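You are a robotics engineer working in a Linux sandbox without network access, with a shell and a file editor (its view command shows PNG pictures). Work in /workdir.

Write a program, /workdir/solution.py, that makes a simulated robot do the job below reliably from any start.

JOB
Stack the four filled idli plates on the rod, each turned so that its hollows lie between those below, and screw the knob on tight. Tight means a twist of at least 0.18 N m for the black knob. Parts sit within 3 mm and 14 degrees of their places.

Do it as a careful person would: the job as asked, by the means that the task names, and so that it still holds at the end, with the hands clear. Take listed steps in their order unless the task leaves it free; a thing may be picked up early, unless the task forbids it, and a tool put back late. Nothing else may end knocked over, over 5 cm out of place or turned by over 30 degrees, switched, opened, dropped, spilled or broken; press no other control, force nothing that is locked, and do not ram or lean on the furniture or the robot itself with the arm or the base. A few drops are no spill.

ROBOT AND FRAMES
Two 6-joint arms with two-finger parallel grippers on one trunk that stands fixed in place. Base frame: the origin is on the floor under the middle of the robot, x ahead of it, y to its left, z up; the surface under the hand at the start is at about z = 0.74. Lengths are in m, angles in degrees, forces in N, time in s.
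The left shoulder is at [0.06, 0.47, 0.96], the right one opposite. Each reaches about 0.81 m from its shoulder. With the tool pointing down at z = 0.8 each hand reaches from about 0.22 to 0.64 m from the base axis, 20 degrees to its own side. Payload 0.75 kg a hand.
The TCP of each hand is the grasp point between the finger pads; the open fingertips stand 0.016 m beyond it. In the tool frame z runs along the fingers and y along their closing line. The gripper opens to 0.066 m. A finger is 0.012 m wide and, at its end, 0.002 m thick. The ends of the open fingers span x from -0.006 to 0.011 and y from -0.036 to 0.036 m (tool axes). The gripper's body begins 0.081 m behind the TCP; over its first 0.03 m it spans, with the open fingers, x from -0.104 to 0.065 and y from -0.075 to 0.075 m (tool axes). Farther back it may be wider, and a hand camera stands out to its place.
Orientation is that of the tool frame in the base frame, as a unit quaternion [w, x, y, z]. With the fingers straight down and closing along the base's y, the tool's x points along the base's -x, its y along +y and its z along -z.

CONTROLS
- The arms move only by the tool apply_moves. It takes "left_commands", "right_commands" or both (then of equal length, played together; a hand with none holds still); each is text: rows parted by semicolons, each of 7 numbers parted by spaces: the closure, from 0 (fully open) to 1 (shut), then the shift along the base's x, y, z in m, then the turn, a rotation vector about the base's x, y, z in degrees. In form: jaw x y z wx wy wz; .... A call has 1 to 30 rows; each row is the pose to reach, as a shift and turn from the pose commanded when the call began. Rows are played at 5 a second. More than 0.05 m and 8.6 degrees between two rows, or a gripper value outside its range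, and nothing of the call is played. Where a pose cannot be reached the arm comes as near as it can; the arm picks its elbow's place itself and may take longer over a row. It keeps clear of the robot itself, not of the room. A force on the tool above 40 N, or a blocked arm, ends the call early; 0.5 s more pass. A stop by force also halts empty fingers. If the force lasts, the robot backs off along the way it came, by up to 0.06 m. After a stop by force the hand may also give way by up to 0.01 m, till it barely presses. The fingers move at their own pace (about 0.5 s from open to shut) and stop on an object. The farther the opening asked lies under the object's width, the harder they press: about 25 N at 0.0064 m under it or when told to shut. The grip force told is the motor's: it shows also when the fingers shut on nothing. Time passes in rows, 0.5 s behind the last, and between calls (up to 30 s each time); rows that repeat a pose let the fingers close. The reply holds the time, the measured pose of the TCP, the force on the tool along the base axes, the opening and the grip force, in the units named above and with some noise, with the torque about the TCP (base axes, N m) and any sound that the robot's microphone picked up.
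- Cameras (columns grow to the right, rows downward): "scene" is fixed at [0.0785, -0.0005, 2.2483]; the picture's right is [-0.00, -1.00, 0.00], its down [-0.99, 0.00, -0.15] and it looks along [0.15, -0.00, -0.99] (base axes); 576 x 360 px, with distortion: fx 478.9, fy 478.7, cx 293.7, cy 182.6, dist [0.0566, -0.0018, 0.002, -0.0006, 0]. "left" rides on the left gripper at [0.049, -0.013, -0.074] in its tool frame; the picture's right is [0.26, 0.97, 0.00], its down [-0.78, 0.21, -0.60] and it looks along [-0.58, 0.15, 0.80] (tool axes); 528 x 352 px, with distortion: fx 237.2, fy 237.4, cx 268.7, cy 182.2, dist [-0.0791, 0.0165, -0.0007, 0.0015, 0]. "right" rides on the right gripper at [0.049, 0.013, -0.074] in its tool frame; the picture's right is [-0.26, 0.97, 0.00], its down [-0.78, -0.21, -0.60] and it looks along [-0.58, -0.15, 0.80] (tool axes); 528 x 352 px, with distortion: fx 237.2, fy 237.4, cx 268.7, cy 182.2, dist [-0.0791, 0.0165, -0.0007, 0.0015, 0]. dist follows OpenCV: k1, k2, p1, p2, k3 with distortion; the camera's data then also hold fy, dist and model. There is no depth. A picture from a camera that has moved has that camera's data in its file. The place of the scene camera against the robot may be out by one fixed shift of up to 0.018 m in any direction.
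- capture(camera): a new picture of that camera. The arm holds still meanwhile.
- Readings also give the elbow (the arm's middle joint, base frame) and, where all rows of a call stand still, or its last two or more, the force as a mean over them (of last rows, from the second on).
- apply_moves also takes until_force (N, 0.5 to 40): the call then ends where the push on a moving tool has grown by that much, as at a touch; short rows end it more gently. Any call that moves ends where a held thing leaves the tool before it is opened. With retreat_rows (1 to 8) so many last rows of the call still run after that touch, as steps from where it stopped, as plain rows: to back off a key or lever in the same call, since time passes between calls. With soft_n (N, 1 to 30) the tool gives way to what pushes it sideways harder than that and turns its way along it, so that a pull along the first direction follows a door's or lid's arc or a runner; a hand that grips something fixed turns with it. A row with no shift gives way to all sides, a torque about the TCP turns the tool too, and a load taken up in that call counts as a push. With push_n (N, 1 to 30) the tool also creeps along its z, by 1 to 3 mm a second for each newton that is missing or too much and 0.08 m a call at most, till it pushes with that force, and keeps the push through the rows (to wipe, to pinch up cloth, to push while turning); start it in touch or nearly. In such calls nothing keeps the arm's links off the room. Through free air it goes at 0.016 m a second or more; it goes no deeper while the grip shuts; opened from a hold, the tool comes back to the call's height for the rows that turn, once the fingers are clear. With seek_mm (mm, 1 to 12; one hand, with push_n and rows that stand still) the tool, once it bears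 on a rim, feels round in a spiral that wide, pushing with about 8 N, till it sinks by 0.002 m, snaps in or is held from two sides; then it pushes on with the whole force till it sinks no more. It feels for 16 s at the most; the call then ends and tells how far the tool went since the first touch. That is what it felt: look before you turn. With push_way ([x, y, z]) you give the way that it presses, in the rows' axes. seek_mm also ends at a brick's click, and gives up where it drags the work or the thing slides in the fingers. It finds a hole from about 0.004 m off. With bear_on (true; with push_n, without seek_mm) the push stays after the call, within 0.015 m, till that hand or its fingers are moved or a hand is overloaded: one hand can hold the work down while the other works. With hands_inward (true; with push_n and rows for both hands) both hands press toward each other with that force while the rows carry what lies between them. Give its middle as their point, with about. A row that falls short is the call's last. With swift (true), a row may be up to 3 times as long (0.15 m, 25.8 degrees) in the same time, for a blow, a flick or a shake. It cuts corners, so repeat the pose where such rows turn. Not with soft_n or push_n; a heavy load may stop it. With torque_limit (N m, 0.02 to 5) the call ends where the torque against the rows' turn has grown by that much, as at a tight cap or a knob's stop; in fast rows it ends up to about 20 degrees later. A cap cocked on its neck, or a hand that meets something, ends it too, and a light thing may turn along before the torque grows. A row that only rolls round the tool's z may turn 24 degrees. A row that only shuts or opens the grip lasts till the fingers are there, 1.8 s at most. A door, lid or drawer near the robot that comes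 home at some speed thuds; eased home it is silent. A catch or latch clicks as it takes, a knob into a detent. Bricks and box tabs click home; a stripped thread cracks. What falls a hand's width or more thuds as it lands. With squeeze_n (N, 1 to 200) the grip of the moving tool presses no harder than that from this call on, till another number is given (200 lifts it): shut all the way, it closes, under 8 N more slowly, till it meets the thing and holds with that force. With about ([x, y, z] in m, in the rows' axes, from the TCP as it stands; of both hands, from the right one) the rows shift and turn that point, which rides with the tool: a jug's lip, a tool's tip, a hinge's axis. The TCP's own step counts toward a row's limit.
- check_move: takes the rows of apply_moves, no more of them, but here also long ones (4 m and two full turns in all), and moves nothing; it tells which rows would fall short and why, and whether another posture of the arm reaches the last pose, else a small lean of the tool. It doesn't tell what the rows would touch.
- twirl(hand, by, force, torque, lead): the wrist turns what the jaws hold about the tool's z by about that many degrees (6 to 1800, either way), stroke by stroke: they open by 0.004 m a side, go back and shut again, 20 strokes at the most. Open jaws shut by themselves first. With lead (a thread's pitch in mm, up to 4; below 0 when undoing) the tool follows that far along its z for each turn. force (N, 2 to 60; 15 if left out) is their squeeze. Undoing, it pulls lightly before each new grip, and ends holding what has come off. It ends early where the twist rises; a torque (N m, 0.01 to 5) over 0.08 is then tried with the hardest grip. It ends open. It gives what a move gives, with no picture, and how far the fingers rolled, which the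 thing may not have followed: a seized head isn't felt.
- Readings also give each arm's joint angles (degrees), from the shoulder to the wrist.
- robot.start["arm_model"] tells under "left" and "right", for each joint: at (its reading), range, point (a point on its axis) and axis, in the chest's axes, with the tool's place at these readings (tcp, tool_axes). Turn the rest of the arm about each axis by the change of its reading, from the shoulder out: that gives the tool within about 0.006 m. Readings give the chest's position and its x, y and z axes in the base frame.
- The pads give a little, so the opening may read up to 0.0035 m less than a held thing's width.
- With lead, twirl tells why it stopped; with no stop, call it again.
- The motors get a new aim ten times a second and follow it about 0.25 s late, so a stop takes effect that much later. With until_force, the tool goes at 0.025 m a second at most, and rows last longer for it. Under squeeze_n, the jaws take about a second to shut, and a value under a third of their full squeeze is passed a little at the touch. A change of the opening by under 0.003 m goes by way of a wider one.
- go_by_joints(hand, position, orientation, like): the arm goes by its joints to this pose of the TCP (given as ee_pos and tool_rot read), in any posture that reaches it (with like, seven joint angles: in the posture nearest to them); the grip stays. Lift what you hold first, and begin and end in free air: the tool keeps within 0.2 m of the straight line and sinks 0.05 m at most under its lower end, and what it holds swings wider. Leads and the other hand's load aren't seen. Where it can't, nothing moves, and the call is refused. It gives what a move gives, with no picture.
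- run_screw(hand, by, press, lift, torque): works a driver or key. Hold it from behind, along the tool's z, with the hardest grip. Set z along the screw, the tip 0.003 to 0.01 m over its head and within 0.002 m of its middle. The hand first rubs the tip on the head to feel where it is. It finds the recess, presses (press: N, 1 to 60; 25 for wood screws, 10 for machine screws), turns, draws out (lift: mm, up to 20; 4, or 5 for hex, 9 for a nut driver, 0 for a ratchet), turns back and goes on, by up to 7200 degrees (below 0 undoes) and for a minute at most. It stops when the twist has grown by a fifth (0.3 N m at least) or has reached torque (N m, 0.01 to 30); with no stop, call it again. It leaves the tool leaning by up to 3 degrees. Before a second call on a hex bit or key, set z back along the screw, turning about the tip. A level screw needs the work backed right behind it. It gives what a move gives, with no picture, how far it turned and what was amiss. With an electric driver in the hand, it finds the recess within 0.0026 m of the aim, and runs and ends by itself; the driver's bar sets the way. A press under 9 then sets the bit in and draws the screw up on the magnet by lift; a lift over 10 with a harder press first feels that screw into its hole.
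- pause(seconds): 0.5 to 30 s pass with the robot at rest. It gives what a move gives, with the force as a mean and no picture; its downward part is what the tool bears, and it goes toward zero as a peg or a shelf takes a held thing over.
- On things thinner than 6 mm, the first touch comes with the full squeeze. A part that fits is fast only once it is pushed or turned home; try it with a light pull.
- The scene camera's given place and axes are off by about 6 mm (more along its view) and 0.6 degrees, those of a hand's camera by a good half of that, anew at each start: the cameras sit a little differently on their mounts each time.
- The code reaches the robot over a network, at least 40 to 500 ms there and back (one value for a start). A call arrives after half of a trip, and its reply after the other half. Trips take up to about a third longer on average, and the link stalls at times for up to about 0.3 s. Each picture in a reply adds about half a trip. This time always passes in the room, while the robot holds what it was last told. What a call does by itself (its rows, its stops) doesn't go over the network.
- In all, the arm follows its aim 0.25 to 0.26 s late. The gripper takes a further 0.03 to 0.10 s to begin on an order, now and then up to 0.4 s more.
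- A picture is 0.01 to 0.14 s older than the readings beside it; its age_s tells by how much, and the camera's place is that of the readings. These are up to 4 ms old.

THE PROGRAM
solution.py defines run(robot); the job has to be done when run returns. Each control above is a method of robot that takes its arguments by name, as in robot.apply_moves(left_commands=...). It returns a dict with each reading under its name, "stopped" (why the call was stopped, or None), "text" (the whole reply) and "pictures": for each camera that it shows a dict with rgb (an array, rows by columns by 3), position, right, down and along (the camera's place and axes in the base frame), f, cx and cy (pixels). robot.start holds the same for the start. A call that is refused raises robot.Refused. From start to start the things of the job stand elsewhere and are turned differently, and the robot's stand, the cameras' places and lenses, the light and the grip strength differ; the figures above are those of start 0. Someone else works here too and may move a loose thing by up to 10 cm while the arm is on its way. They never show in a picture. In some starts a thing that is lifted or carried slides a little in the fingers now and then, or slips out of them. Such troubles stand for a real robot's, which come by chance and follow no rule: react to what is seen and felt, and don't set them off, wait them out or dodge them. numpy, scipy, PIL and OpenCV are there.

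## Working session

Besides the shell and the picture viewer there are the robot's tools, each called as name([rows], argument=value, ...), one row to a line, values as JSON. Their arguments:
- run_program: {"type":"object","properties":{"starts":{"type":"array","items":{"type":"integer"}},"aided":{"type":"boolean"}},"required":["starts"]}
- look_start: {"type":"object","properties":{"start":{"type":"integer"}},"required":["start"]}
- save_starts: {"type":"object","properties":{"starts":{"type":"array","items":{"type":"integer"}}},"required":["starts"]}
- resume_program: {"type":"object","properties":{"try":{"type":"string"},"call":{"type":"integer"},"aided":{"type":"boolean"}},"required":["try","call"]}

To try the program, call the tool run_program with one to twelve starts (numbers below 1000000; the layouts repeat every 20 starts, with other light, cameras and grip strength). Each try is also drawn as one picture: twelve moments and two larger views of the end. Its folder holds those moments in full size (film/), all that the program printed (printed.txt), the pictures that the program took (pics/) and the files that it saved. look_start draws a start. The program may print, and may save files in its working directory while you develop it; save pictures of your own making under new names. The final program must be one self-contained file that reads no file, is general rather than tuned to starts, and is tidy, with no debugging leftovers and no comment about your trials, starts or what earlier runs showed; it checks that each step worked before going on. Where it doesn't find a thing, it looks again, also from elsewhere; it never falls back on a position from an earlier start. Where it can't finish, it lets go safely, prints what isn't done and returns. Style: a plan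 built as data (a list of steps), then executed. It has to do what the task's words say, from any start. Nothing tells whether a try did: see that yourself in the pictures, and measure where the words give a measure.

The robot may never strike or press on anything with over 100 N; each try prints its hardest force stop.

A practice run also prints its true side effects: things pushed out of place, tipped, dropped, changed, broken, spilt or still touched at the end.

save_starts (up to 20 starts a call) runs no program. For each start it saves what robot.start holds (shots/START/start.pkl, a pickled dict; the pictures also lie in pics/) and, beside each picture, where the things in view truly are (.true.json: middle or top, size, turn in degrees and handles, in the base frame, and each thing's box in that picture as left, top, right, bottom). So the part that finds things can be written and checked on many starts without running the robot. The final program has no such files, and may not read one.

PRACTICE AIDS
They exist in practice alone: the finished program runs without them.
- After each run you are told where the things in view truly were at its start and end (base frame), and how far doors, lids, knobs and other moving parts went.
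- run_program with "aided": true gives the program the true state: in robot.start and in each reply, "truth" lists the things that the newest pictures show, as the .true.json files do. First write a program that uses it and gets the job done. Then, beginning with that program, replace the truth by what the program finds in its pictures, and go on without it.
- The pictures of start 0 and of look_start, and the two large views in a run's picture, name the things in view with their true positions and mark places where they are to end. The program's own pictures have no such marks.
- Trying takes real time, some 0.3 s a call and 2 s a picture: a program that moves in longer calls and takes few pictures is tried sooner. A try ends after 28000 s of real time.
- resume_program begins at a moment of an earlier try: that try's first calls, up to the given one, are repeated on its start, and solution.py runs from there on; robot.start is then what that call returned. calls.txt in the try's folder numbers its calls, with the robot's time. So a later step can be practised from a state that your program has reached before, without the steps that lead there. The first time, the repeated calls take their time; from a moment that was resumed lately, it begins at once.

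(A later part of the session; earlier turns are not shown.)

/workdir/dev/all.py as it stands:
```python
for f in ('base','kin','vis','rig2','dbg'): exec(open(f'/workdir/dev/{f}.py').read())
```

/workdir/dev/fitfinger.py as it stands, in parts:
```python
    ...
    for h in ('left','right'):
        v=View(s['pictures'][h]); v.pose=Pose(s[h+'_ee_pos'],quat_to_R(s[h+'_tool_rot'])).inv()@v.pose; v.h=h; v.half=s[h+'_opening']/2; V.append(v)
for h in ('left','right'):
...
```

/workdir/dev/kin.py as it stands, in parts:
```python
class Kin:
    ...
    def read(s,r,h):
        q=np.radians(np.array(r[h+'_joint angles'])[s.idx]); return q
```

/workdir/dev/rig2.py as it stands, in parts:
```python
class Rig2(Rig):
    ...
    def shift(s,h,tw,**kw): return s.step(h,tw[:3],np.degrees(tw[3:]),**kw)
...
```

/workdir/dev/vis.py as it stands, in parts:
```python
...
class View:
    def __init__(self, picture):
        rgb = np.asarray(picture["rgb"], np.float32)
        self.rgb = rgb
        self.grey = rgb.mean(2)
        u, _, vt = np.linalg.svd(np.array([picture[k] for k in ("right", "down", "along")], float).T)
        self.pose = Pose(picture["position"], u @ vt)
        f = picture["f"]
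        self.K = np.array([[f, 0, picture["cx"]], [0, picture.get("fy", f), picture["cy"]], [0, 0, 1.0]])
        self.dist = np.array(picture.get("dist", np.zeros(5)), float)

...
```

View /tmp/m0.png

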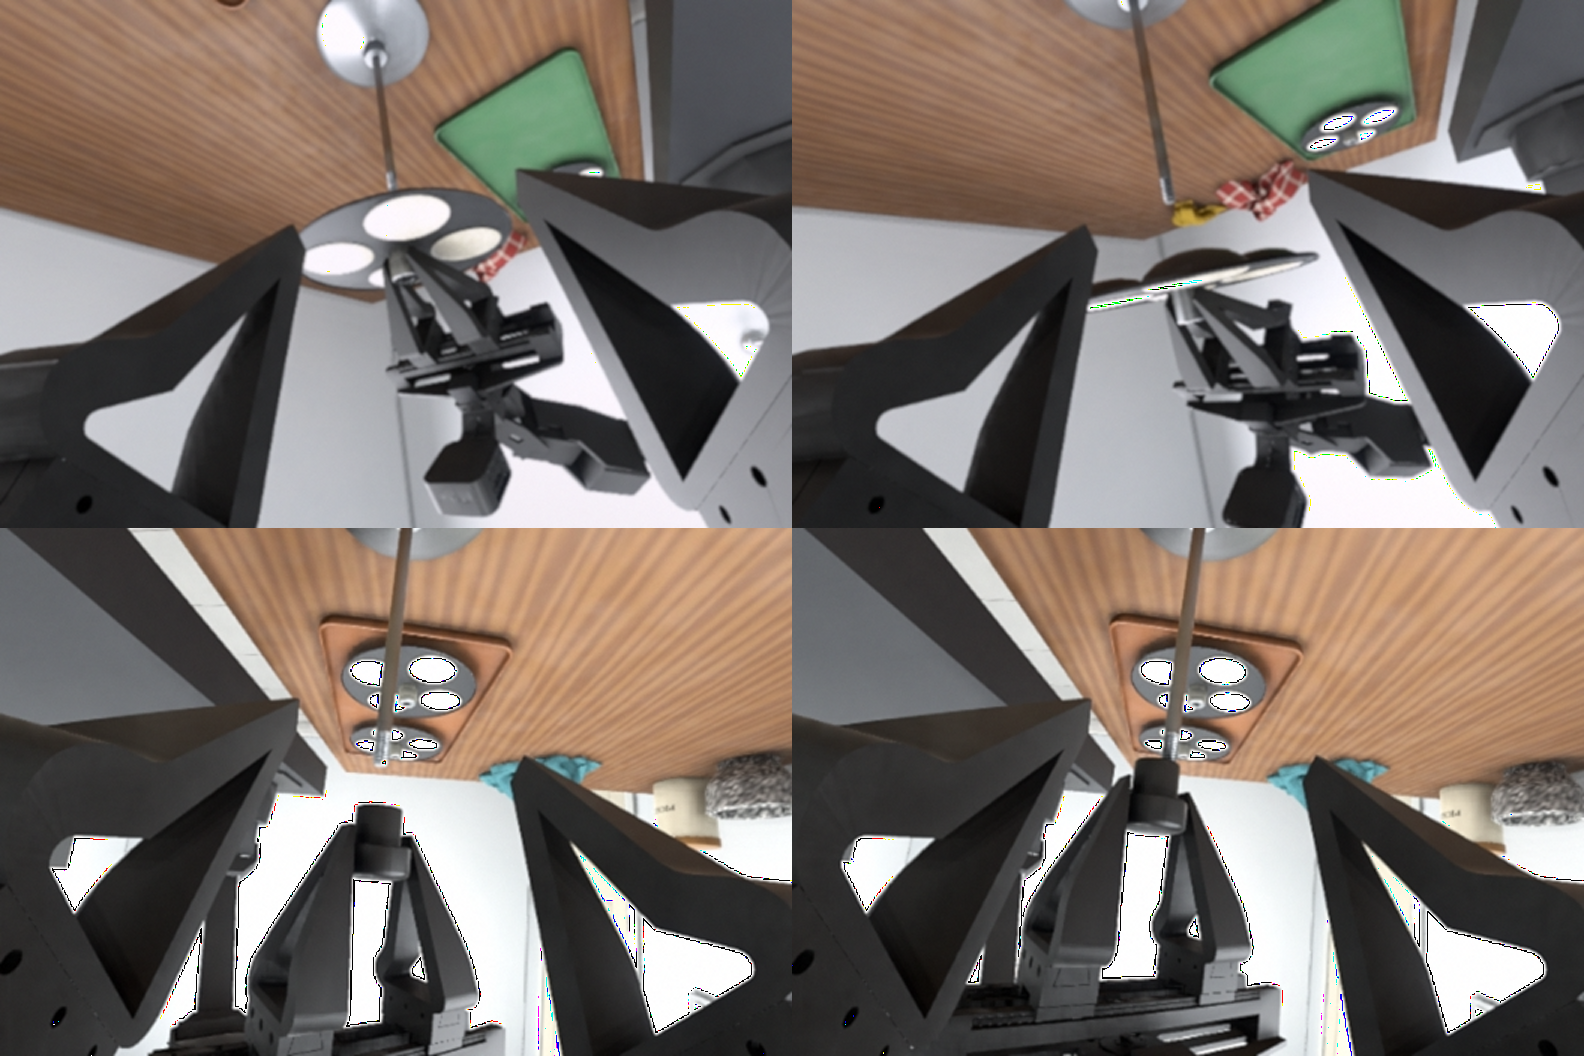

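```bash
mkdir -p /workdir/src; cd /workdir; cat > src/10_geometry.py <<'E'
"""Stack four filled idli plates on their rod, staggered, and screw the knob on tight.

The arms are soft and read their pose some millimetres off, so every fine move is
steered by what the hand cameras see of one thing relative to another.
Lengths are in metres; angles are in degrees, except in twists (shift, rotation vector).
"""
import itertools

import cv2
import numpy as np
from scipy import ndimage
from scipy.spatial.transform import Rotation

UP = np.array([0.0, 0.0, 1.0])
TABLE_Z, TRAY_Z = 0.74, 0.744

# A plate's origin is the middle of its batter's surface.
PLATE_R, HOLLOW_R, HOLLOW_AT = 0.082, 0.0271, 0.0491
HUB_R, HUB_TOP, HUB_FOOT = 0.0105, 0.022, 0.014
PLATE_PITCH = HUB_TOP + HUB_FOOT
PLATES, STAGGER = 4, 45.0
# The stand's origin and the knob's are the middle of their undersides.
BASE_R, BASE_TOP, COLLAR_TOP, ROD_R, ROD_TOP = 0.058, 0.003, 0.034, 0.004, 0.19
STEM_R, STEM_TOP, HEAD_R, HEAD_TOP, KNOB_TOP, KNOB_SIDES = 0.011, 0.018, 0.016, 0.030, 0.033, 10


class Trouble(Exception):
    """A step did not come out as it should."""


# ---------------------------------------------------------------- geometry

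def unit(vector):
    return np.asarray(vector, float) / max(np.linalg.norm(vector), 1e-12)


def turn(vector):
    return cv2.Rodrigues(np.asarray(vector, float))[0]


def about_y(degrees):
    return turn([0, np.radians(degrees), 0])


def about_z(degrees):
    return turn([0, 0, np.radians(degrees)])


def heading(degrees):
    return about_z(degrees)[:, 0]


def bearing(vector):
    return np.degrees(np.arctan2(vector[1], vector[0]))


def wrap(angle, period=360.0):
    return (angle + period / 2) % period - period / 2


def apart(a, b):
    """The level distance between points."""
    return np.linalg.norm((np.asarray(a) - b)[..., :2], axis=-1)


def at_height(point, z):
    return np.array([point[0], point[1], z])


def tipping(a, b):
    """The rotation vector that takes direction a to direction b."""
    normal = np.cross(a, b)
    return unit(normal) * np.arctan2(np.linalg.norm(normal), np.dot(a, b))


def leaning(azimuth, tilt):
    """A tool that points down and leans by tilt toward the azimuth, its camera underneath."""
    return about_z(azimuth) @ about_y(180 - tilt)


def circle(radius, count, centre=(0, 0, 0)):
    """Points on a level circle, and its direction there."""
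    angles = np.arange(count) * 2 * np.pi / count
    out = np.stack([np.cos(angles), np.sin(angles), 0 * angles], 1)
    return out * radius + centre, np.cross(UP, out)


def grid(centre, half, step):
    xs, ys = (np.arange(-round(h / step), round(h / step) + 1) * step for h in np.broadcast_to(half, 2))
    x, y = np.meshgrid(xs, ys, indexing="ij")
    return np.stack([x, y, 0 * x], -1) + centre


class Pose:
    def __init__(self, p, R=np.eye(3)):
        self.p, self.R = np.array(p, float), np.array(R, float)

    def __matmul__(self, other):
        return Pose(self.at(other.p), self.R @ other.R)

    def at(self, points):
        return np.asarray(points, float) @ self.R.T + self.p

    def inverse(self):
        return Pose(-self.R.T @ self.p, self.R.T)

    def shifted(self, shift):
        return Pose(self.p + shift, self.R)

    def moved(self, twist):
        return Pose(self.p + twist[:3], turn(twist[3:6]) @ self.R)

    def twist_to(self, other):
        return np.r_[other.p - self.p, Rotation.from_matrix(other.R @ self.R.T).as_rotvec()]

    def unturned(self):
        """The same place and axis, without any turn about the axis."""
        return Pose(self.p, turn(tipping(UP, self.axis)))

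    @property
    def axis(self):
        return self.R[:, 2]

    @property
    def yaw(self):
        return bearing((self.unturned().R.T @ self.R)[:, 0])

    @property
    def tilt(self):
        return np.degrees(np.arccos(np.clip(self.axis[2], -1, 1)))

E
cat > src/20_vision.py <<'E'

# ---------------------------------------------------------------- cameras

class View:
    """One picture with its camera's lens and pose."""

    def __init__(self, picture):
        self.rgb = np.asarray(picture["rgb"], np.float32)
        self.tone = 100 * np.log(self.rgb + 25)
        u, _, vt = np.linalg.svd(np.array([picture[k] for k in ("right", "down", "along")], float).T)
        self.pose = Pose(picture["position"], u @ vt)
        self.focal = np.array([picture["f"], picture.get("fy", picture["f"])])
        self.centre = np.array([picture["cx"], picture["cy"]])
        self.dist = np.array(picture.get("dist", np.zeros(5)), float)
        self.hidden = np.zeros(self.rgb.shape[:2], np.float32)

    def project(self, points):
        local = (np.asarray(points, float) - self.pose.p) @ self.pose.R
        x, y = (local[..., i] / np.maximum(local[..., 2], 1e-3) for i in (0, 1))
        k1, k2, p1, p2, k3 = self.dist
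        r2 = np.minimum(x * x + y * y, 3.0)
        gain = 1 + r2 * (k1 + r2 * (k2 + r2 * k3))
        bent = [x * gain + 2 * p1 * x * y + p2 * (r2 + 2 * x * x),
                y * gain + p1 * (r2 + 2 * y * y) + 2 * p2 * x * y]
        return np.stack(bent, -1) * self.focal + self.centre

    def shows(self, pixels, margin=2):
        size = np.array(self.hidden.shape[::-1])
        inside = ((pixels >= margin) & (pixels <= size - 1 - margin)).all(-1)
        return inside & (sample(self.hidden, pixels) < 0.5)

    def hide(self, corners):
        """Marks what lies behind a convex body as not seen."""
        hull = cv2.convexHull(np.round(self.project(corners)).astype(np.int32))
        cv2.fillConvexPoly(self.hidden, hull, 1.0)

    def pixel_size(self, point):
        return np.linalg.norm(point - self.pose.p) / self.focal[0]

    def edge_pixels(self, points, tangents):
        """Where an outline lies in the picture, and its outward normal there."""
        pixels = self.project(points)
        along = self.project(points + 1e-4 * tangents) - pixels
        normals = np.stack([-along[:, 1], along[:, 0]], 1)
        return pixels, normals / (np.linalg.norm(normals, axis=1, keepdims=True) + 1e-12)


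def sample(image, pixels):
    table = np.asarray(pixels, np.float32).reshape(-1, pixels.shape[-2], 2)
    values = cv2.remap(image, table, None, cv2.INTER_LINEAR, borderMode=cv2.BORDER_REPLICATE)
    return values.reshape(pixels.shape[:-1] + image.shape[2:])


def correlate(image, kernel):
    return cv2.filter2D(image.astype(np.float32), -1, kernel.astype(np.float32),
                        borderType=cv2.BORDER_REPLICATE)


def peaks(score, spacing, least):
    tops = np.argwhere((score == ndimage.maximum_filter(score, spacing)) & (score > least))
    return sorted(map(tuple, tops), key=lambda top: -score[top])


def find_edges(view, pixels, normals, reach, inside):
    """The sharpest step along each normal: its offset in pixels and its strength."""
    steps = np.arange(-reach - 1.5, reach + 1.51, 0.5)
    image = view.rgb if inside == "bright" else view.tone
    line = sample(image, pixels[:, None] + steps[:, None] * normals[:, None])
    fall = ndimage.gaussian_filter1d(line[:, :-2] - line[:, 2:], 1.0, axis=1)
    size = np.sqrt((fall ** 2).mean(2))
    fall = {"bright": fall.mean(2), "dark": size * np.sign(-fall[..., 0]), "any": size}[inside]
    top = fall[:, 1:-1].argmax(1) + 1
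    a, b, c = (fall[np.arange(len(top)), top + k] for k in (-1, 0, 1))
    offset = steps[1:-1][top] + 0.25 * np.clip((a - c) / np.minimum(a - 2 * b + c, -1e-6), -2, 2)
    return offset, b * (b >= np.maximum(a, c)) * view.shows(pixels)


def fit(views, outline, pose, inside, reaches, freedom):
    """Moves a pose till its outline lies on the edges in the views.

    freedom tells how far each part of the twist may plausibly go. Returns the pose and
    the share of the outline in sight that was found.
    """
    guess, stiffness = pose, 1 / np.asarray(freedom, float)
    for reach in reaches:
        marks = []
        for view in views:
            points, tangents = outline(view, pose)
            pixels, normals = view.edge_pixels(pose.at(points), tangents @ pose.R.T)
            offset, strength = find_edges(view, pixels, normals, reach, inside)
            least = max(12.0, 0.4 * np.percentile(strength, 85)) if inside == "bright" else 5.0
            marks.append((view, points, pixels + offset[:, None] * normals, normals,
                          strength > least, view.shows(pixels)))
        found, in_sight = (np.concatenate([mark[k] for mark in marks]) for k in (4, 5))

        def misses(trial):
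            return np.concatenate([((view.project(trial.at(points)) - edges) * normals).sum(1)
                                   for view, points, edges, normals, _, _ in marks])

        for _ in range(4):
            miss = misses(pose)
            slopes = np.stack([(misses(pose.moved(d)) - miss) / 1e-5 for d in np.eye(6) * 1e-5], 1)
            weight = found / (1 + (miss / max(0.3, reach / 5)) ** 2) / max(1, reach / 2) ** 2
            normal = slopes.T @ (slopes * weight[:, None]) + np.diag(stiffness ** 2)
            pull = slopes.T @ (weight * miss) + stiffness ** 2 * guess.twist_to(pose)
            pose = pose.moved(-np.linalg.solve(normal, pull))
    return pose, (found & (np.abs(miss) < 0.8)).sum() / max(in_sight.sum(), 0.6 * len(miss))


def narrowing(view, pose, slack):
    """Search reaches in pixels that close in on a thing which may be off by slack."""
    widest = np.clip(slack / view.pixel_size(pose.p), 2, 16)
    return np.r_[np.round(np.geomspace(widest, 2, 6)), 2]


def ring_score(view, centre, half, radius, step):
    """For each place on a level patch, how much of a ring about it shows as an edge."""
    ground = grid(centre, np.add(half, radius), step)
    pixels = view.project(ground)
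    flat = cv2.GaussianBlur(sample(view.tone, pixels), (0, 0), 1.0)
    dx, dy = np.gradient(flat, axis=(0, 1))
    seen, score, spokes = view.shows(pixels), 0.0, circle(1.0, 36)[0]
    for x, y, _ in spokes:
        across, along = (np.sqrt((d ** 2).mean(2)) for d in (dx * x + dy * y, dy * x - dx * y))
        edge = np.clip((across - 1.5 * along) / 8, 0, 1) * seen
        score = score + ndimage.shift(edge, -np.array([x, y]) * radius / step, order=1)
    return ground, score / len(spokes)


# ---------------------------------------------------------------- plates

HOLLOWS = circle(HOLLOW_AT, 4)[0]
BATTER_EDGE = [np.vstack(part) for part in zip(*(circle(HOLLOW_R, 48, middle) for middle in HOLLOWS))]


def fit_plate(view, pose, slack=0.008):
    return fit([view], lambda *_: BATTER_EDGE, pose, "bright", narrowing(view, pose, slack),
               [0.03, 0.03, 0.03, 0.15, 0.15, 1.0])


def find_plates(view, centre, half, most=3):
    """Plates about a level patch as (pose, support), the best first."""
    step = 0.003
    ground = grid(centre, np.add(half, PLATE_R), step)
    pixels = view.project(ground)
    seen = view.shows(pixels)
    if not seen.any():
        return []
    pale = sample(view.rgb.min(2), pixels)
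    pale = np.where(seen, pale, np.percentile(pale[seen], 25))
    patch = grid(np.zeros(3), PLATE_R, step)
    body = (apart(patch, 0) < PLATE_R - 0.002) & (apart(patch, 0) > HUB_R + 0.004)
    mean = body / body.sum()
    spread = np.sqrt(np.maximum(correlate(pale ** 2, mean) - correlate(pale, mean) ** 2, 25.0 ** 2))
    yaws, scores = np.arange(0, 90, 7.5), []
    for yaw in yaws:
        batter = sum(apart(patch, about_z(yaw) @ middle) < HOLLOW_R for middle in HOLLOWS)
        scores.append(correlate(pale, (batter - batter[body].mean()) / batter[body].std() * mean) / spread)
    which = np.argmax(scores, 0)
    tops = peaks(np.max(scores, 0), 15, 0.3)[:most]
    fits = [fit_plate(view, Pose(ground[top], about_z(yaws[which[top]])), 0.012) for top in tops]
    return sorted(fits, key=lambda found: -found[1])


# ---------------------------------------------------------------- the stand

BASE_EDGE = circle(BASE_R, 96, UP * BASE_TOP)


def fit_base(view, pose, slack=0.008):
    return fit([view], lambda *_: BASE_EDGE, pose, "any", narrowing(view, pose, slack),
               [0.03, 0.03, 0.03, 0.02, 0.02, 1e-3])


def find_stands(view, centre, half, most=3):
    """Stands about a level patch as (pose, support), the best first."""
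    ground, score = ring_score(view, centre, half, BASE_R, 0.003)
    fits = [fit_base(view, Pose(ground[top])) for top in peaks(score, 9, 0.15)[:most]]
    return sorted(fits, key=lambda found: -found[1])


def sight_rod(view, stand, low, high, slack, lean):
    """Finds the rod's two sides between two heights, up to slack and lean off the given pose.

    Returns the direction across the line of sight, the rod's offset along it at both
    heights, and how plainly it shows.
    """
    across = unit(np.cross(stand.axis, stand.p - view.pose.p))
    pixel = view.pixel_size(stand.at(UP * high))
    step, heights = pixel / 4, np.linspace(low, high, 48)
    leans = np.linspace(-1, 1, 2 * int(np.radians(lean) * (high - low) / step) + 3) * np.radians(lean)
    offsets = np.arange(-slack, slack + step, step)
    wide = slack + 2 * ROD_R + np.radians(lean) * (high - low)
    columns = np.arange(-wide, wide + step, step)
    pixels = view.project(stand.at(heights[:, None] * UP)[:, None] + columns[:, None] * across)
    strip = ndimage.gaussian_filter(sample(view.tone, pixels), (1.0, 2.0, 0))
    edge = np.sqrt((np.gradient(strip, axis=1) ** 2).mean(2)) * view.shows(pixels)
    edge = edge / (edge + 3.0)
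    middles = offsets[None, :, None] + leans[:, None, None] * (heights - heights.mean())
    rows = np.broadcast_to(np.arange(len(heights)), middles.shape)
    left, right = (ndimage.map_coordinates(edge, [rows, (middles + side + wide) / step], order=1).mean(2)
                   for side in (-ROD_R, ROD_R))
    score = np.sqrt(left * right)
    best = np.unravel_index(score.argmax(), score.shape)
    return across, middles[best][[0, -1]], score[best]


# ---------------------------------------------------------------- the knob

KNOB_STEM = np.vstack([circle(STEM_R, 24, UP * z)[0] for z in (0, STEM_TOP)])
KNOB_HEAD = np.vstack([circle(radius, KNOB_SIDES, UP * z)[0] for radius, z in
                       ((HEAD_R, STEM_TOP), (HEAD_R, HEAD_TOP), (0.6 * HEAD_R, 0.032), (0.0, KNOB_TOP))])


def knob_outline(view, pose):
    """The outline of head and stem together as the view sees it, in the knob's frame."""
    solids = (KNOB_STEM, KNOB_HEAD)
    flats = [view.project(pose.at(solid)).astype(np.float32) for solid in solids]
    spacing = 2.0 * view.pixel_size(pose.p)
    points, tangents = [], []
    for solid, flat, other in zip(solids, flats, flats[::-1]):
        corners = solid[cv2.convexHull(flat, clockwise=True, returnPoints=False)[:, 0]]
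        cover = cv2.convexHull(other)
        for a, b in zip(corners, np.roll(corners, -1, 0)):
            count = max(1, round(np.linalg.norm(b - a) / spacing))
            along = a + np.outer((np.arange(count) + 0.5) / count, b - a)
            for point, pixel in zip(along, view.project(pose.at(along))):
                if cv2.pointPolygonTest(cover, tuple(map(float, pixel)), True) < -1:
                    points.append(point)
                    tangents.append(unit(b - a))
    return np.reshape(points or [UP], (-1, 3)), np.reshape(tangents or [UP], (-1, 3))


def fit_knob(views, pose, slack=0.004, sway=0.01):
    return fit(views, knob_outline, pose, "dark", narrowing(views[0], pose, slack),
               [0.01, 0.01, 0.01, sway, sway, 0.5])


def dark_spots(view, centre, half):
    """Places on a level patch where a dark round thing of the knob's size stands, best first."""
    step = 0.002
    middle = UP * (STEM_TOP + HEAD_TOP) / 2
    ground, ring = ring_score(view, centre + middle, half, HEAD_R, step)
    pixels = view.project(ground)
    tone = sample(view.tone.max(2), pixels)
    patch = apart(grid(np.zeros(3), 0.026, step), 0)
    disc, round_it = patch < HEAD_R - 0.002, (patch > HEAD_R + 0.005) & (patch < 0.026)
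    darker = correlate(tone, round_it / round_it.sum() - disc / disc.sum())
    score = np.sqrt(np.clip(darker / 40, 0, 1) * ndimage.maximum_filter(ring, 3)) * view.shows(pixels)
    return [(Pose(ground[top] - middle), score[top]) for top in peaks(score, 11, 0.25)]


def find_knobs(view, centre, half, most=3):
    """Upright knobs about a level patch as (pose, support), the best first."""
    fits = [fit_knob([view], Pose(spot.p, about_z(yaw)), 0.008)
            for spot, _ in dark_spots(view, centre, half)[:most] for yaw in (0, 12, 24)]
    return sorted(fits, key=lambda found: -found[1])

E
cat > dev/lib.py <<'E'
import glob,json,pickle,sys,os,time
for f in sorted(glob.glob('/workdir/src/*.py')): exec(compile(open(f).read(),f,'exec'))
np.set_printoptions(precision=2,suppress=True,linewidth=200)
def load(f):
    r=pickle.load(open(f,'rb')); return View(list(r['pictures'].values())[0]),r
def draw(view,curves,scale=2,box=None,cols=None,gamma=1.0):
    im=cv2.resize(np.clip(255*(view.rgb/255)**gamma,0,255).astype(np.uint8),None,fx=scale,fy=scale,interpolation=cv2.INTER_CUBIC)
    for i,uv in enumerate(curves):
        for p in np.reshape(uv,(-1,2)):
            if np.all(np.abs(p)<2000): cv2.circle(im,(int(((p[0]+.5)*scale-.5)*16),int(((p[1]+.5)*scale-.5)*16)),10,(255,0,0) if cols is None else cols[i],-1,cv2.LINE_AA,4)
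    if box is not None: im=crop(im,[b*scale for b in box])
    return im
def crop(im,b):
    b=[int(round(x)) for x in b]; P=1500
    return np.pad(im,((P,P),(P,P),(0,0)))[b[1]+P:b[3]+P,b[0]+P:b[2]+P].copy()
def around(v,p,r): c=np.round(v.project(p)); return [c[0]-r,c[1]-r,c[0]+r,c[1]+r]
def tile(ims,cols):
    h=max(i.shape[0] for i in ims); w=max(i.shape[1] for i in ims)
    M=np.zeros((h*((len(ims)+cols-1)//cols),w*cols,3),np.uint8)
    for k,i in enumerate(ims): M[(k//cols)*h:(k//cols)*h+i.shape[0],(k%cols)*w:(k%cols)*w+i.shape[1]]=np.clip(i,0,255)
    return M
def save(im,f='/tmp/m0.png'): cv2.imwrite(f,np.clip(im,0,255).astype(np.uint8)[...,::-1])
def things(st): return json.load(open(f'/workdir/shots/{st}/pics/000_scene.true.json'))['things']
def start(st): return pickle.load(open(f'/workdir/shots/{st}/start.pkl','rb'))
def mm(p): return np.round(np.asarray(p)*1000,1)
E
cat > /tmp/t1.py <<'E'
exec(open('/workdir/dev/lib.py').read())
for s in range(20):
    T=things(s); v=View(start(s)['pictures']['scene']); t0=time.time()
    st=np.array([t for t in T if 'stand' in t['name']][0]['centre']); kn=np.array([t for t in T if 'knob' in t['name']][0]['centre'])
    S=find_stands(v,np.array([0.45,0,TABLE_Z]),(0.25,0.35))
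    K=dark_spots(v,np.array([0.42,0,TRAY_Z]),(0.22,0.6))
    P=find_plates(v,np.array([0.42,0,0.758]),(0.22,0.6),8)
    print(s,'stand',[(int(apart(p.p,st)*1000),int((p.p[2]-.74)*1000),round(float(g),2)) for p,g in S],'knob',[(int(apart(p.p,kn)*1000),round(float(g),2)) for p,g in K[:4]],'pl',[round(float(g),2) for p,g in P],'%.1fs'%(time.time()-t0))
E
python3 /tmp/t1.py
```

```text
0 stand [(21, -52, 0.94), (204, 22, 0.43), (224, -13, 0.26)] knob [(34, 0.69), (36, 0.69), (38, 0.69), (35, 0.69)] pl [0.96, 0.6, 0.5, 0.5, 0.5, 0.49, 0.46, 0.39] 1.7s
1 stand [(12, -37, 0.89), (245, -26, 0.39), (426, -42, 0.21)] knob [(624, 0.8), (626, 0.8), (628, 0.8), (624, 0.8)] pl [1.0, 1.0, 0.95, 0.91, 0.51, 0.5, 0.49, 0.41] 1.6s
2 stand [(3, -9, 0.86), (241, -16, 0.31), (385, -32, 0.29)] knob [(718, 0.59), (516, 0.56), (5, 0.56), (304, 0.53)] pl [1.0, 1.0, 1.0, 0.98, 0.5, 0.5, 0.48, 0.48] 1.7s
3 stand [(22, -33, 0.81), (309, -21, 0.36), (354, -44, 0.27)] knob [(20, 0.7), (180, 0.59), (734, 0.57), (306, 0.57)] pl [1.0, 1.0, 1.0, 1.0, 0.5, 0.5, 0.5, 0.5] 1.8s
4 stand [(18, -50, 0.95), (291, 18, 0.38), (376, 1, 0.28)] knob [(906, 0.69), (305, 0.57), (729, 0.55), (331, 0.55)] pl [1.0, 0.99, 0.75, 0.56, 0.5, 0.5, 0.49, 0.46] 1.9s
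5 stand [(6, -56, 1.0), (209, -10, 0.4), (219, 16, 0.35)] knob [(130, 0.58), (132, 0.58), (134, 0.58), (129, 0.58)] pl [1.0, 1.0, 1.0, 0.77, 0.5, 0.5, 0.5, 0.5] 2.0s
6 stand [(18, -49, 0.94), (426, -4, 0.4), (449, -4, 0.39)] knob [(489, 0.88), (491, 0.88), (493, 0.88), (488, 0.88)] pl [1.0, 0.99, 0.54, 0.5, 0.5, 0.5, 0.49, 0.49] 2.3s
7 stand [(1, -14, 0.96), (270, -19, 0.44), (425, -10, 0.3)] knob [(15, 0.69), (17, 0.69), (19, 0.69), (15, 0.69)] pl [1.0, 1.0, 1.0, 0.88, 0.83, 0.57, 0.52, 0.5] 2.2s
8 stand [(33, -67, 0.79), (241, -10, 0.44), (193, 18, 0.36)] knob [(32, 0.77), (33, 0.77), (34, 0.77), (30, 0.77)] pl [1.0, 0.86, 0.69, 0.69, 0.51, 0.5, 0.5, 0.5] 1.9s
9 stand [(13, -6, 0.84), (249, -10, 0.31), (300, 0, 0.29)] knob [(26, 0.78), (27, 0.78), (29, 0.78), (27, 0.78)] pl [1.0, 1.0, 0.99, 0.79, 0.5, 0.5, 0.49, 0.49] 1.8s
10 stand [(18, -33, 0.97), (200, -11, 0.31), (396, -39, 0.24)] knob [(401, 0.85), (403, 0.85), (405, 0.85), (401, 0.85)] pl [1.0, 1.0, 0.86, 0.59, 0.58, 0.5, 0.5, 0.5] 2.0s
11 stand [(9, -32, 0.64), (178, -17, 0.36), (202, 13, 0.31)] knob [(14, 0.67), (523, 0.61), (521, 0.61), (523, 0.61)] pl [1.0, 1.0, 0.99, 0.94, 0.5, 0.5, 0.49, 0.47] 2.2s
12 stand [(33, -68, 0.9), (409, -19, 0.41), (221, -6, 0.32)] knob [(26, 0.65), (152, 0.63), (437, 0.59), (720, 0.59)] pl [1.0, 1.0, 1.0, 1.0, 0.56, 0.52, 0.51, 0.5] 2.3s
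13 stand [(19, -46, 0.94), (238, -3, 0.38), (442, 2, 0.36)] knob [(501, 0.64), (89, 0.62), (90, 0.62), (90, 0.62)] pl [1.0, 0.99, 0.79, 0.5, 0.5, 0.5, 0.49, 0.47] 1.9s
14 stand [(18, -24, 0.86), (411, -20, 0.33), (275, 2, 0.33)] knob [(18, 0.72), (17, 0.72), (16, 0.72), (19, 0.72)] pl [1.0, 1.0, 0.98, 0.98, 0.5, 0.5, 0.5, 0.48] 1.8s
15 stand [(17, -12, 0.85), (238, -13, 0.3), (375, -44, 0.28)] knob [(905, 0.61), (76, 0.57), (63, 0.56), (119, 0.56)] pl [1.0, 0.99, 0.99, 0.92, 0.53, 0.51, 0.5, 0.49] 1.9s
16 stand [(27, -49, 0.99), (218, 2, 0.46), (368, 3, 0.31)] knob [(501, 0.78), (503, 0.78), (505, 0.78), (501, 0.78)] pl [1.0, 0.92, 0.51, 0.5, 0.5, 0.5, 0.5, 0.44] 1.8s
17 stand [(6, -31, 0.94), (257, -15, 0.36), (400, -38, 0.31)] knob [(191, 0.75), (193, 0.75), (195, 0.75), (190, 0.75)] pl [1.0, 1.0, 0.65, 0.51, 0.5, 0.5, 0.5, 0.5] 2.3s
18 stand [(23, -58, 0.93), (237, 25, 0.36), (230, 7, 0.36)] knob [(77, 0.81), (78, 0.81), (79, 0.81), (78, 0.81)] pl [0.96, 0.66, 0.51, 0.46, 0.46, 0.45, 0.44, 0.42] 2.4s
19 stand [(20, -21, 0.73), (395, -22, 0.41), (210, -5, 0.36)] knob [(19, 0.63), (122, 0.61), (119, 0.59), (151, 0.58)] pl [1.0, 1.0, 1.0, 0.71, 0.61, 0.51, 0.5, 0.5] 1.9s
```

```bash
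cd /workdir; python3 - <<'E'
import re
s=open('src/20_vision.py').read()
s=s.replace("score = np.sqrt(np.clip(darker / 40, 0, 1) * ndimage.maximum_filter(ring, 3)) * view.shows(pixels)","score = np.sqrt(np.tanh(np.maximum(darker, 0) / 40) * ndimage.gaussian_filter(ring, 1)) * view.shows(pixels)")
s=s.replace("[0.03, 0.03, 0.03, 0.02, 0.02, 1e-3])","[0.03, 0.03, 0.002, 0.02, 0.02, 1e-3])")
open('src/20_vision.py','w').write(s)
E
cat > /tmp/t2.py <<'E'
exec(open('/workdir/dev/lib.py').read())
ims=[]
for f in sorted(glob.glob('runs/007_start14/snap_0[5-8]*.pkl')):
    v,r=load(f); t0=time.time()
    print([(mm(p.p),round(g,2)) for p,g in dark_spots(v,np.array([0.274,-0.378,TRAY_Z]),0.12)[:4]])
    K=find_knobs(v,np.array([0.274,-0.378,TRAY_Z]),0.12)
    print(f[-20:],[(mm(p.p),round(p.yaw%36),round(float(g),2)) for p,g in K[:5]],time.time()-t0)
    p=K[0][0]; pts,tg=knob_outline(v,p); px,n=v.edge_pixels(p.at(pts),tg@p.R.T)
    ims.append(draw(v,[px,px+3*n],3,around(v,p.p+UP*0.02,65),cols=[(255,0,0),(0,255,0)],gamma=0.6))
for f,c in (('runs/006_start15/snap_06_right_obs0.pkl',[0.41,0.02,0.74]),('runs/006_start15/snap_07_right_obs1.pkl',[0.41,0.02,0.74]),('runs/008_start14/snap_01_left_obs.pkl',[0.369,-0.062,0.74]),('runs/007_start14/snap_00_right_rodpre.pkl',[0.473,-0.064,0.74])):
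    v,r=load(f); S=find_stands(v,np.array(c),0.1); print([(mm(p.p),mm(p.axis),round(float(g),2)) for p,g in S])
    p=S[0][0] if S and S[0][1]>0.5 else Pose(c)
    a,o,sc=sight_rod(v,p,0.045,0.18,0.025,5); print(mm(o),sc)
    hs=np.linspace(0.045,0.18,20); line=p.at(hs[:,None]*UP)+np.linspace(*o,20)[:,None]*a
    ims.append(draw(v,[v.project(p.at(BASE_EDGE[0])),v.project(line-a*ROD_R),v.project(line+a*ROD_R)],3,[180,0,310,200],gamma=0.8))
save(tile(ims,4))
E
python3 /tmp/t2.py
```

```text
[(array([ 344., -304.,  744.]), np.float64(0.67)), (array([ 268., -384.,  744.]), np.float64(0.61)), (array([ 316., -488.,  744.]), np.float64(0.6)), (array([ 352., -410.,  744.]), np.float64(0.55))]
05_right_knobpre.pkl [(array([ 269.2, -382.4,  742.7]), 23, 0.85), (array([ 269.3, -382.4,  742.7]), 24, 0.84), (array([ 269.3, -382.4,  742.6]), 24, 0.82), (array([ 346.9, -301. ,  742.1]), 34, 0.28), (array([ 346.2, -300. ,  744. ]), 18, 0.28)] 0.8750607967376709
[(array([ 268., -386.,  744.]), np.float64(0.63)), (array([ 340., -310.,  744.]), np.float64(0.62)), (array([ 316., -488.,  744.]), np.float64(0.55)), (array([ 322., -410.,  744.]), np.float64(0.5))]
6_right_knobpre2.pkl [(array([ 271.2, -384.2,  743.1]), 23, 0.73), (array([ 271.3, -384.1,  743.1]), 24, 0.73), (array([ 271.2, -384.2,  743.1]), 23, 0.71), (array([ 342.2, -307.7,  744.8]), 1, 0.28), (array([ 341.8, -308.1,  745.2]), 3, 0.23)] 0.9792435169219971
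[(array([ 338., -314.,  744.]), np.float64(0.6)), (array([ 268., -386.,  744.]), np.float64(0.57)), (array([ 284., -350.,  744.]), np.float64(0.51)), (array([ 390., -436.,  744.]), np.float64(0.5))]
_07_right_knobat.pkl [(array([ 271.8, -385.4,  743.9]), 24, 0.67), (array([ 271.7, -385.4,  744. ]), 24, 0.67), (array([ 271.8, -385.5,  744. ]), 21, 0.61), (array([ 346. , -306.6,  744.3]), 2, 0.19), (array([ 344.2, -307. ,  746.1]), 20, 0.18)] 0.9639644622802734
[(array([ 338., -314.,  744.]), np.float64(0.6)), (array([ 354., -372.,  744.]), np.float64(0.55)), (array([ 286., -304.,  744.]), np.float64(0.55)), (array([ 356., -412.,  744.]), np.float64(0.54))]
8_right_knobgrip.pkl [(array([ 294.1, -293.3,  737.3]), 36, 0.27), (array([ 295.8, -290.3,  733.7]), 13, 0.25), (array([ 358.9, -371.6,  742.1]), 6, 0.23), (array([ 359. , -371.5,  740.4]), 5, 0.22), (array([ 358.4, -371.6,  741.2]), 6, 0.22)] 0.9414637088775635
[(array([419.7,  44.3, 740. ]), array([  9.2, -20.1, 999.8]), 0.75), (array([424.1, 158.5, 739.8]), array([   0.4,    9.8, 1000. ]), 0.18), (array([525.9,  87.2, 740. ]), array([  -0.3,   -1.2, 1000. ]), 0.16)]
[-1.9 -2.5] 0.50352997
[(array([446.3, 145. , 740. ]), array([   1.5,    9. , 1000. ]), 0.22)]
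[ -8.4 -10.6] 0.46025762
[(array([ 287.3, -185.8,  740. ]), array([  -1.2,   -0.5, 1000. ]), 0.21), (array([ 414.7, -179.6,  740.1]), array([  -0.6,    3.5, 1000. ]), 0.2), (array([ 413.5, -186.4,  740. ]), array([   2.7,    4. , 1000. ]), 0.2)]
[-2.5  9.3] 0.43286058
[(array([564.7,  18.8, 740. ]), array([  -0.1,   -0.9, 1000. ]), 0.09)]
[-2.  -8.2] 0.40147406
```

View /tmp/m0.png

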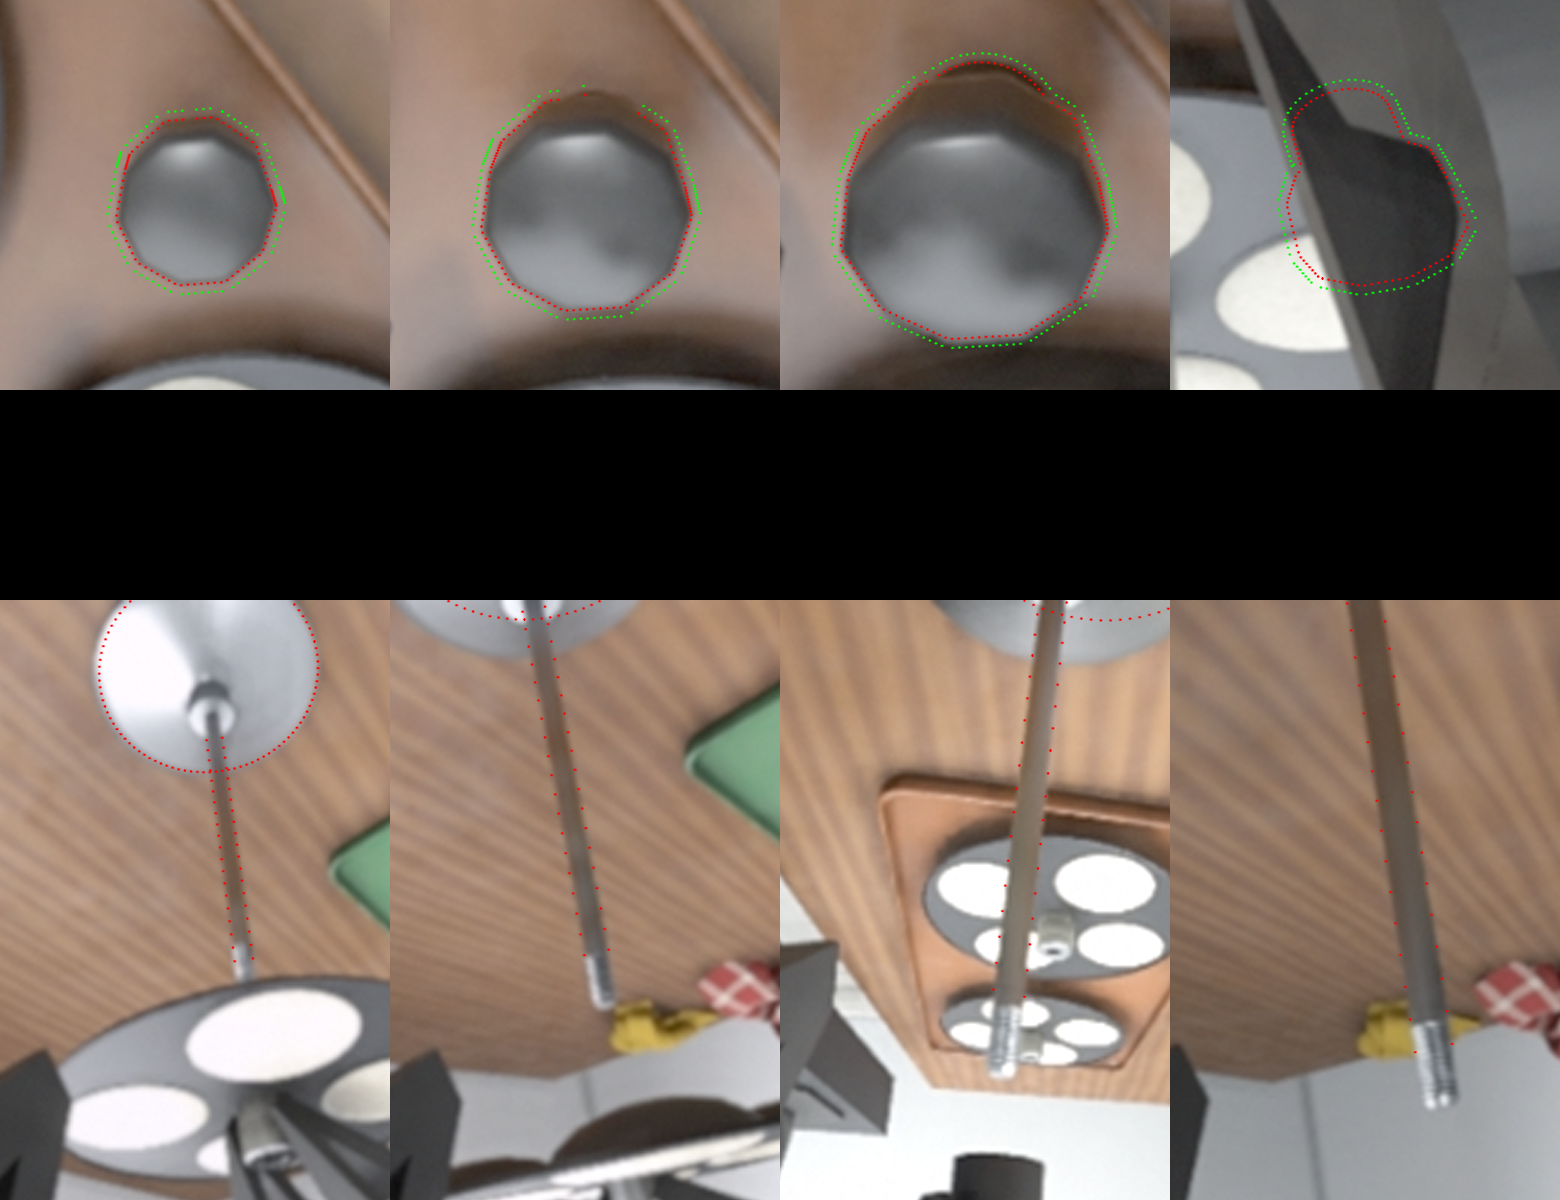

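```bash
cd /workdir; sed -i "s/v.half=s\[h+'_opening'\]\/2;/v.half=s[h+'_opening']\/2+0.0006;/" dev/fitfinger.py; time python3 dev/fitfinger.py 2>&1 | tail -22; python3 - <<'E'
import pickle
s=pickle.load(open('/workdir/shots/3/start.pkl','rb'))
print(s['arm_model']['right']); print({k:v for k,v in s['pictures']['left'].items() if k!='rgb'}); print(s.keys())
E
```

```text
0.1352369082544021 0.9788194444444442
0.14564474404606328 0.9815972222222223
0.16569619703022564 0.9642361111111111
0.1496606933028193 0.951388888888889
0.1427524408785002 0.9444444444444443
[[[ 18.81   5.5  -15.  ]
  [  9.75  -0.    16.1 ]
  [ -0.66  -0.    16.16]
  [ -7.26   0.   -15.  ]]

 [[ 17.41   7.5  -15.  ]
  [  9.74   0.    16.09]
  [ -0.66   0.    16.16]
  [ -7.27  -0.   -15.  ]]]
[2.94 2.01 4.  ] [ 6.66  6.11 10.07]
[ 0.24  0.06 -0.75] [-0.24 -0.09  0.75]
[0.13 0.14 0.25 0.07 0.11 0.24 0.12 0.16 0.21 0.13 0.24 0.11 0.13 0.12 0.14 0.11 0.19 0.19 0.11 0.11 0.18 0.13 0.09 0.19 0.23 0.17 0.11 0.1  0.15 0.11 0.16 0.15 0.23 0.15 0.11 0.23 0.13 0.18 0.15
 0.09]
[[-1.13 -2.89 -1.9 ]
 [-0.94  1.61  3.98]
 [ 0.62  1.16 -5.46]
 [ 2.24  0.12 -5.27]]
{'at': [60.81, 19.19, 0.0, 62.88, 0.1, 98.69, 60.73], 'range': [[-175.0, 175.0], [-104.0, 70.0], [0.0, 0.0], [2.0, 178.0], [-175.0, 175.0], [-105.0, 126.0], [-175.0, 175.0]], 'point': [[0.06, -0.47, -0.0481], [0.06, -0.47, 0.0], [0.06, -0.47, 0.0], [0.1355, -0.3348, 0.2638], [0.2321, -0.1619, 0.2914], [0.2804, -0.0754, 0.3052], [0.2796, -0.0766, 0.2004]], 'axis': [[0.0, 0.0, 1.0], [-0.873, 0.4877, 0.0], [0.0, 0.0, 0.0], [-0.873, 0.4877, 0.0], [0.4831, 0.8646, 0.138], [-0.8731, 0.4875, 0.0017], [-0.008, -0.0108, -0.9999]], 'slides': [False, False, False, False, False, False, False], 'tcp': [0.2789, -0.0776, 0.1054], 'tool_axes': [[-1.0, -0.0008, 0.0072], [-0.0009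, 0.9999, -0.0108], [-0.0072, -0.0108, -0.9999]]}
{'position': array([0.2798, 0.1186, 1.1244]), 'right': array([-0.2562,  0.9665,  0.0125]), 'down': array([0.7814, 0.1995, 0.5912]), 'along': array([ 0.569 ,  0.1612, -0.8064]), 'f': 237.2, 'cx': 268.7, 'cy': 182.2, 'fy': 237.4, 'dist': array([-0.0791,  0.0165, -0.0007,  0.0015,  0.    ]), 'model': 'radial', 'age_s': 0.019}
dict_keys(['stopped', 'text', 't', 'left_ee_pos', 'left_tool_rot', 'left_wrist_force', 'left_moment', 'left_opening', 'left_gripper_force', 'left_joint angles', 'left_elbow', 'right_ee_pos', 'right_tool_rot', 'right_wrist_force', 'right_moment', 'right_opening', 'right_gripper_force', 'right_joint angles', 'right_elbow', 'chest position', 'chest axes', 'pictures', 'arm_model'])
real	0m35.148s
user	0m38.014s
sys	0m2.867s
```

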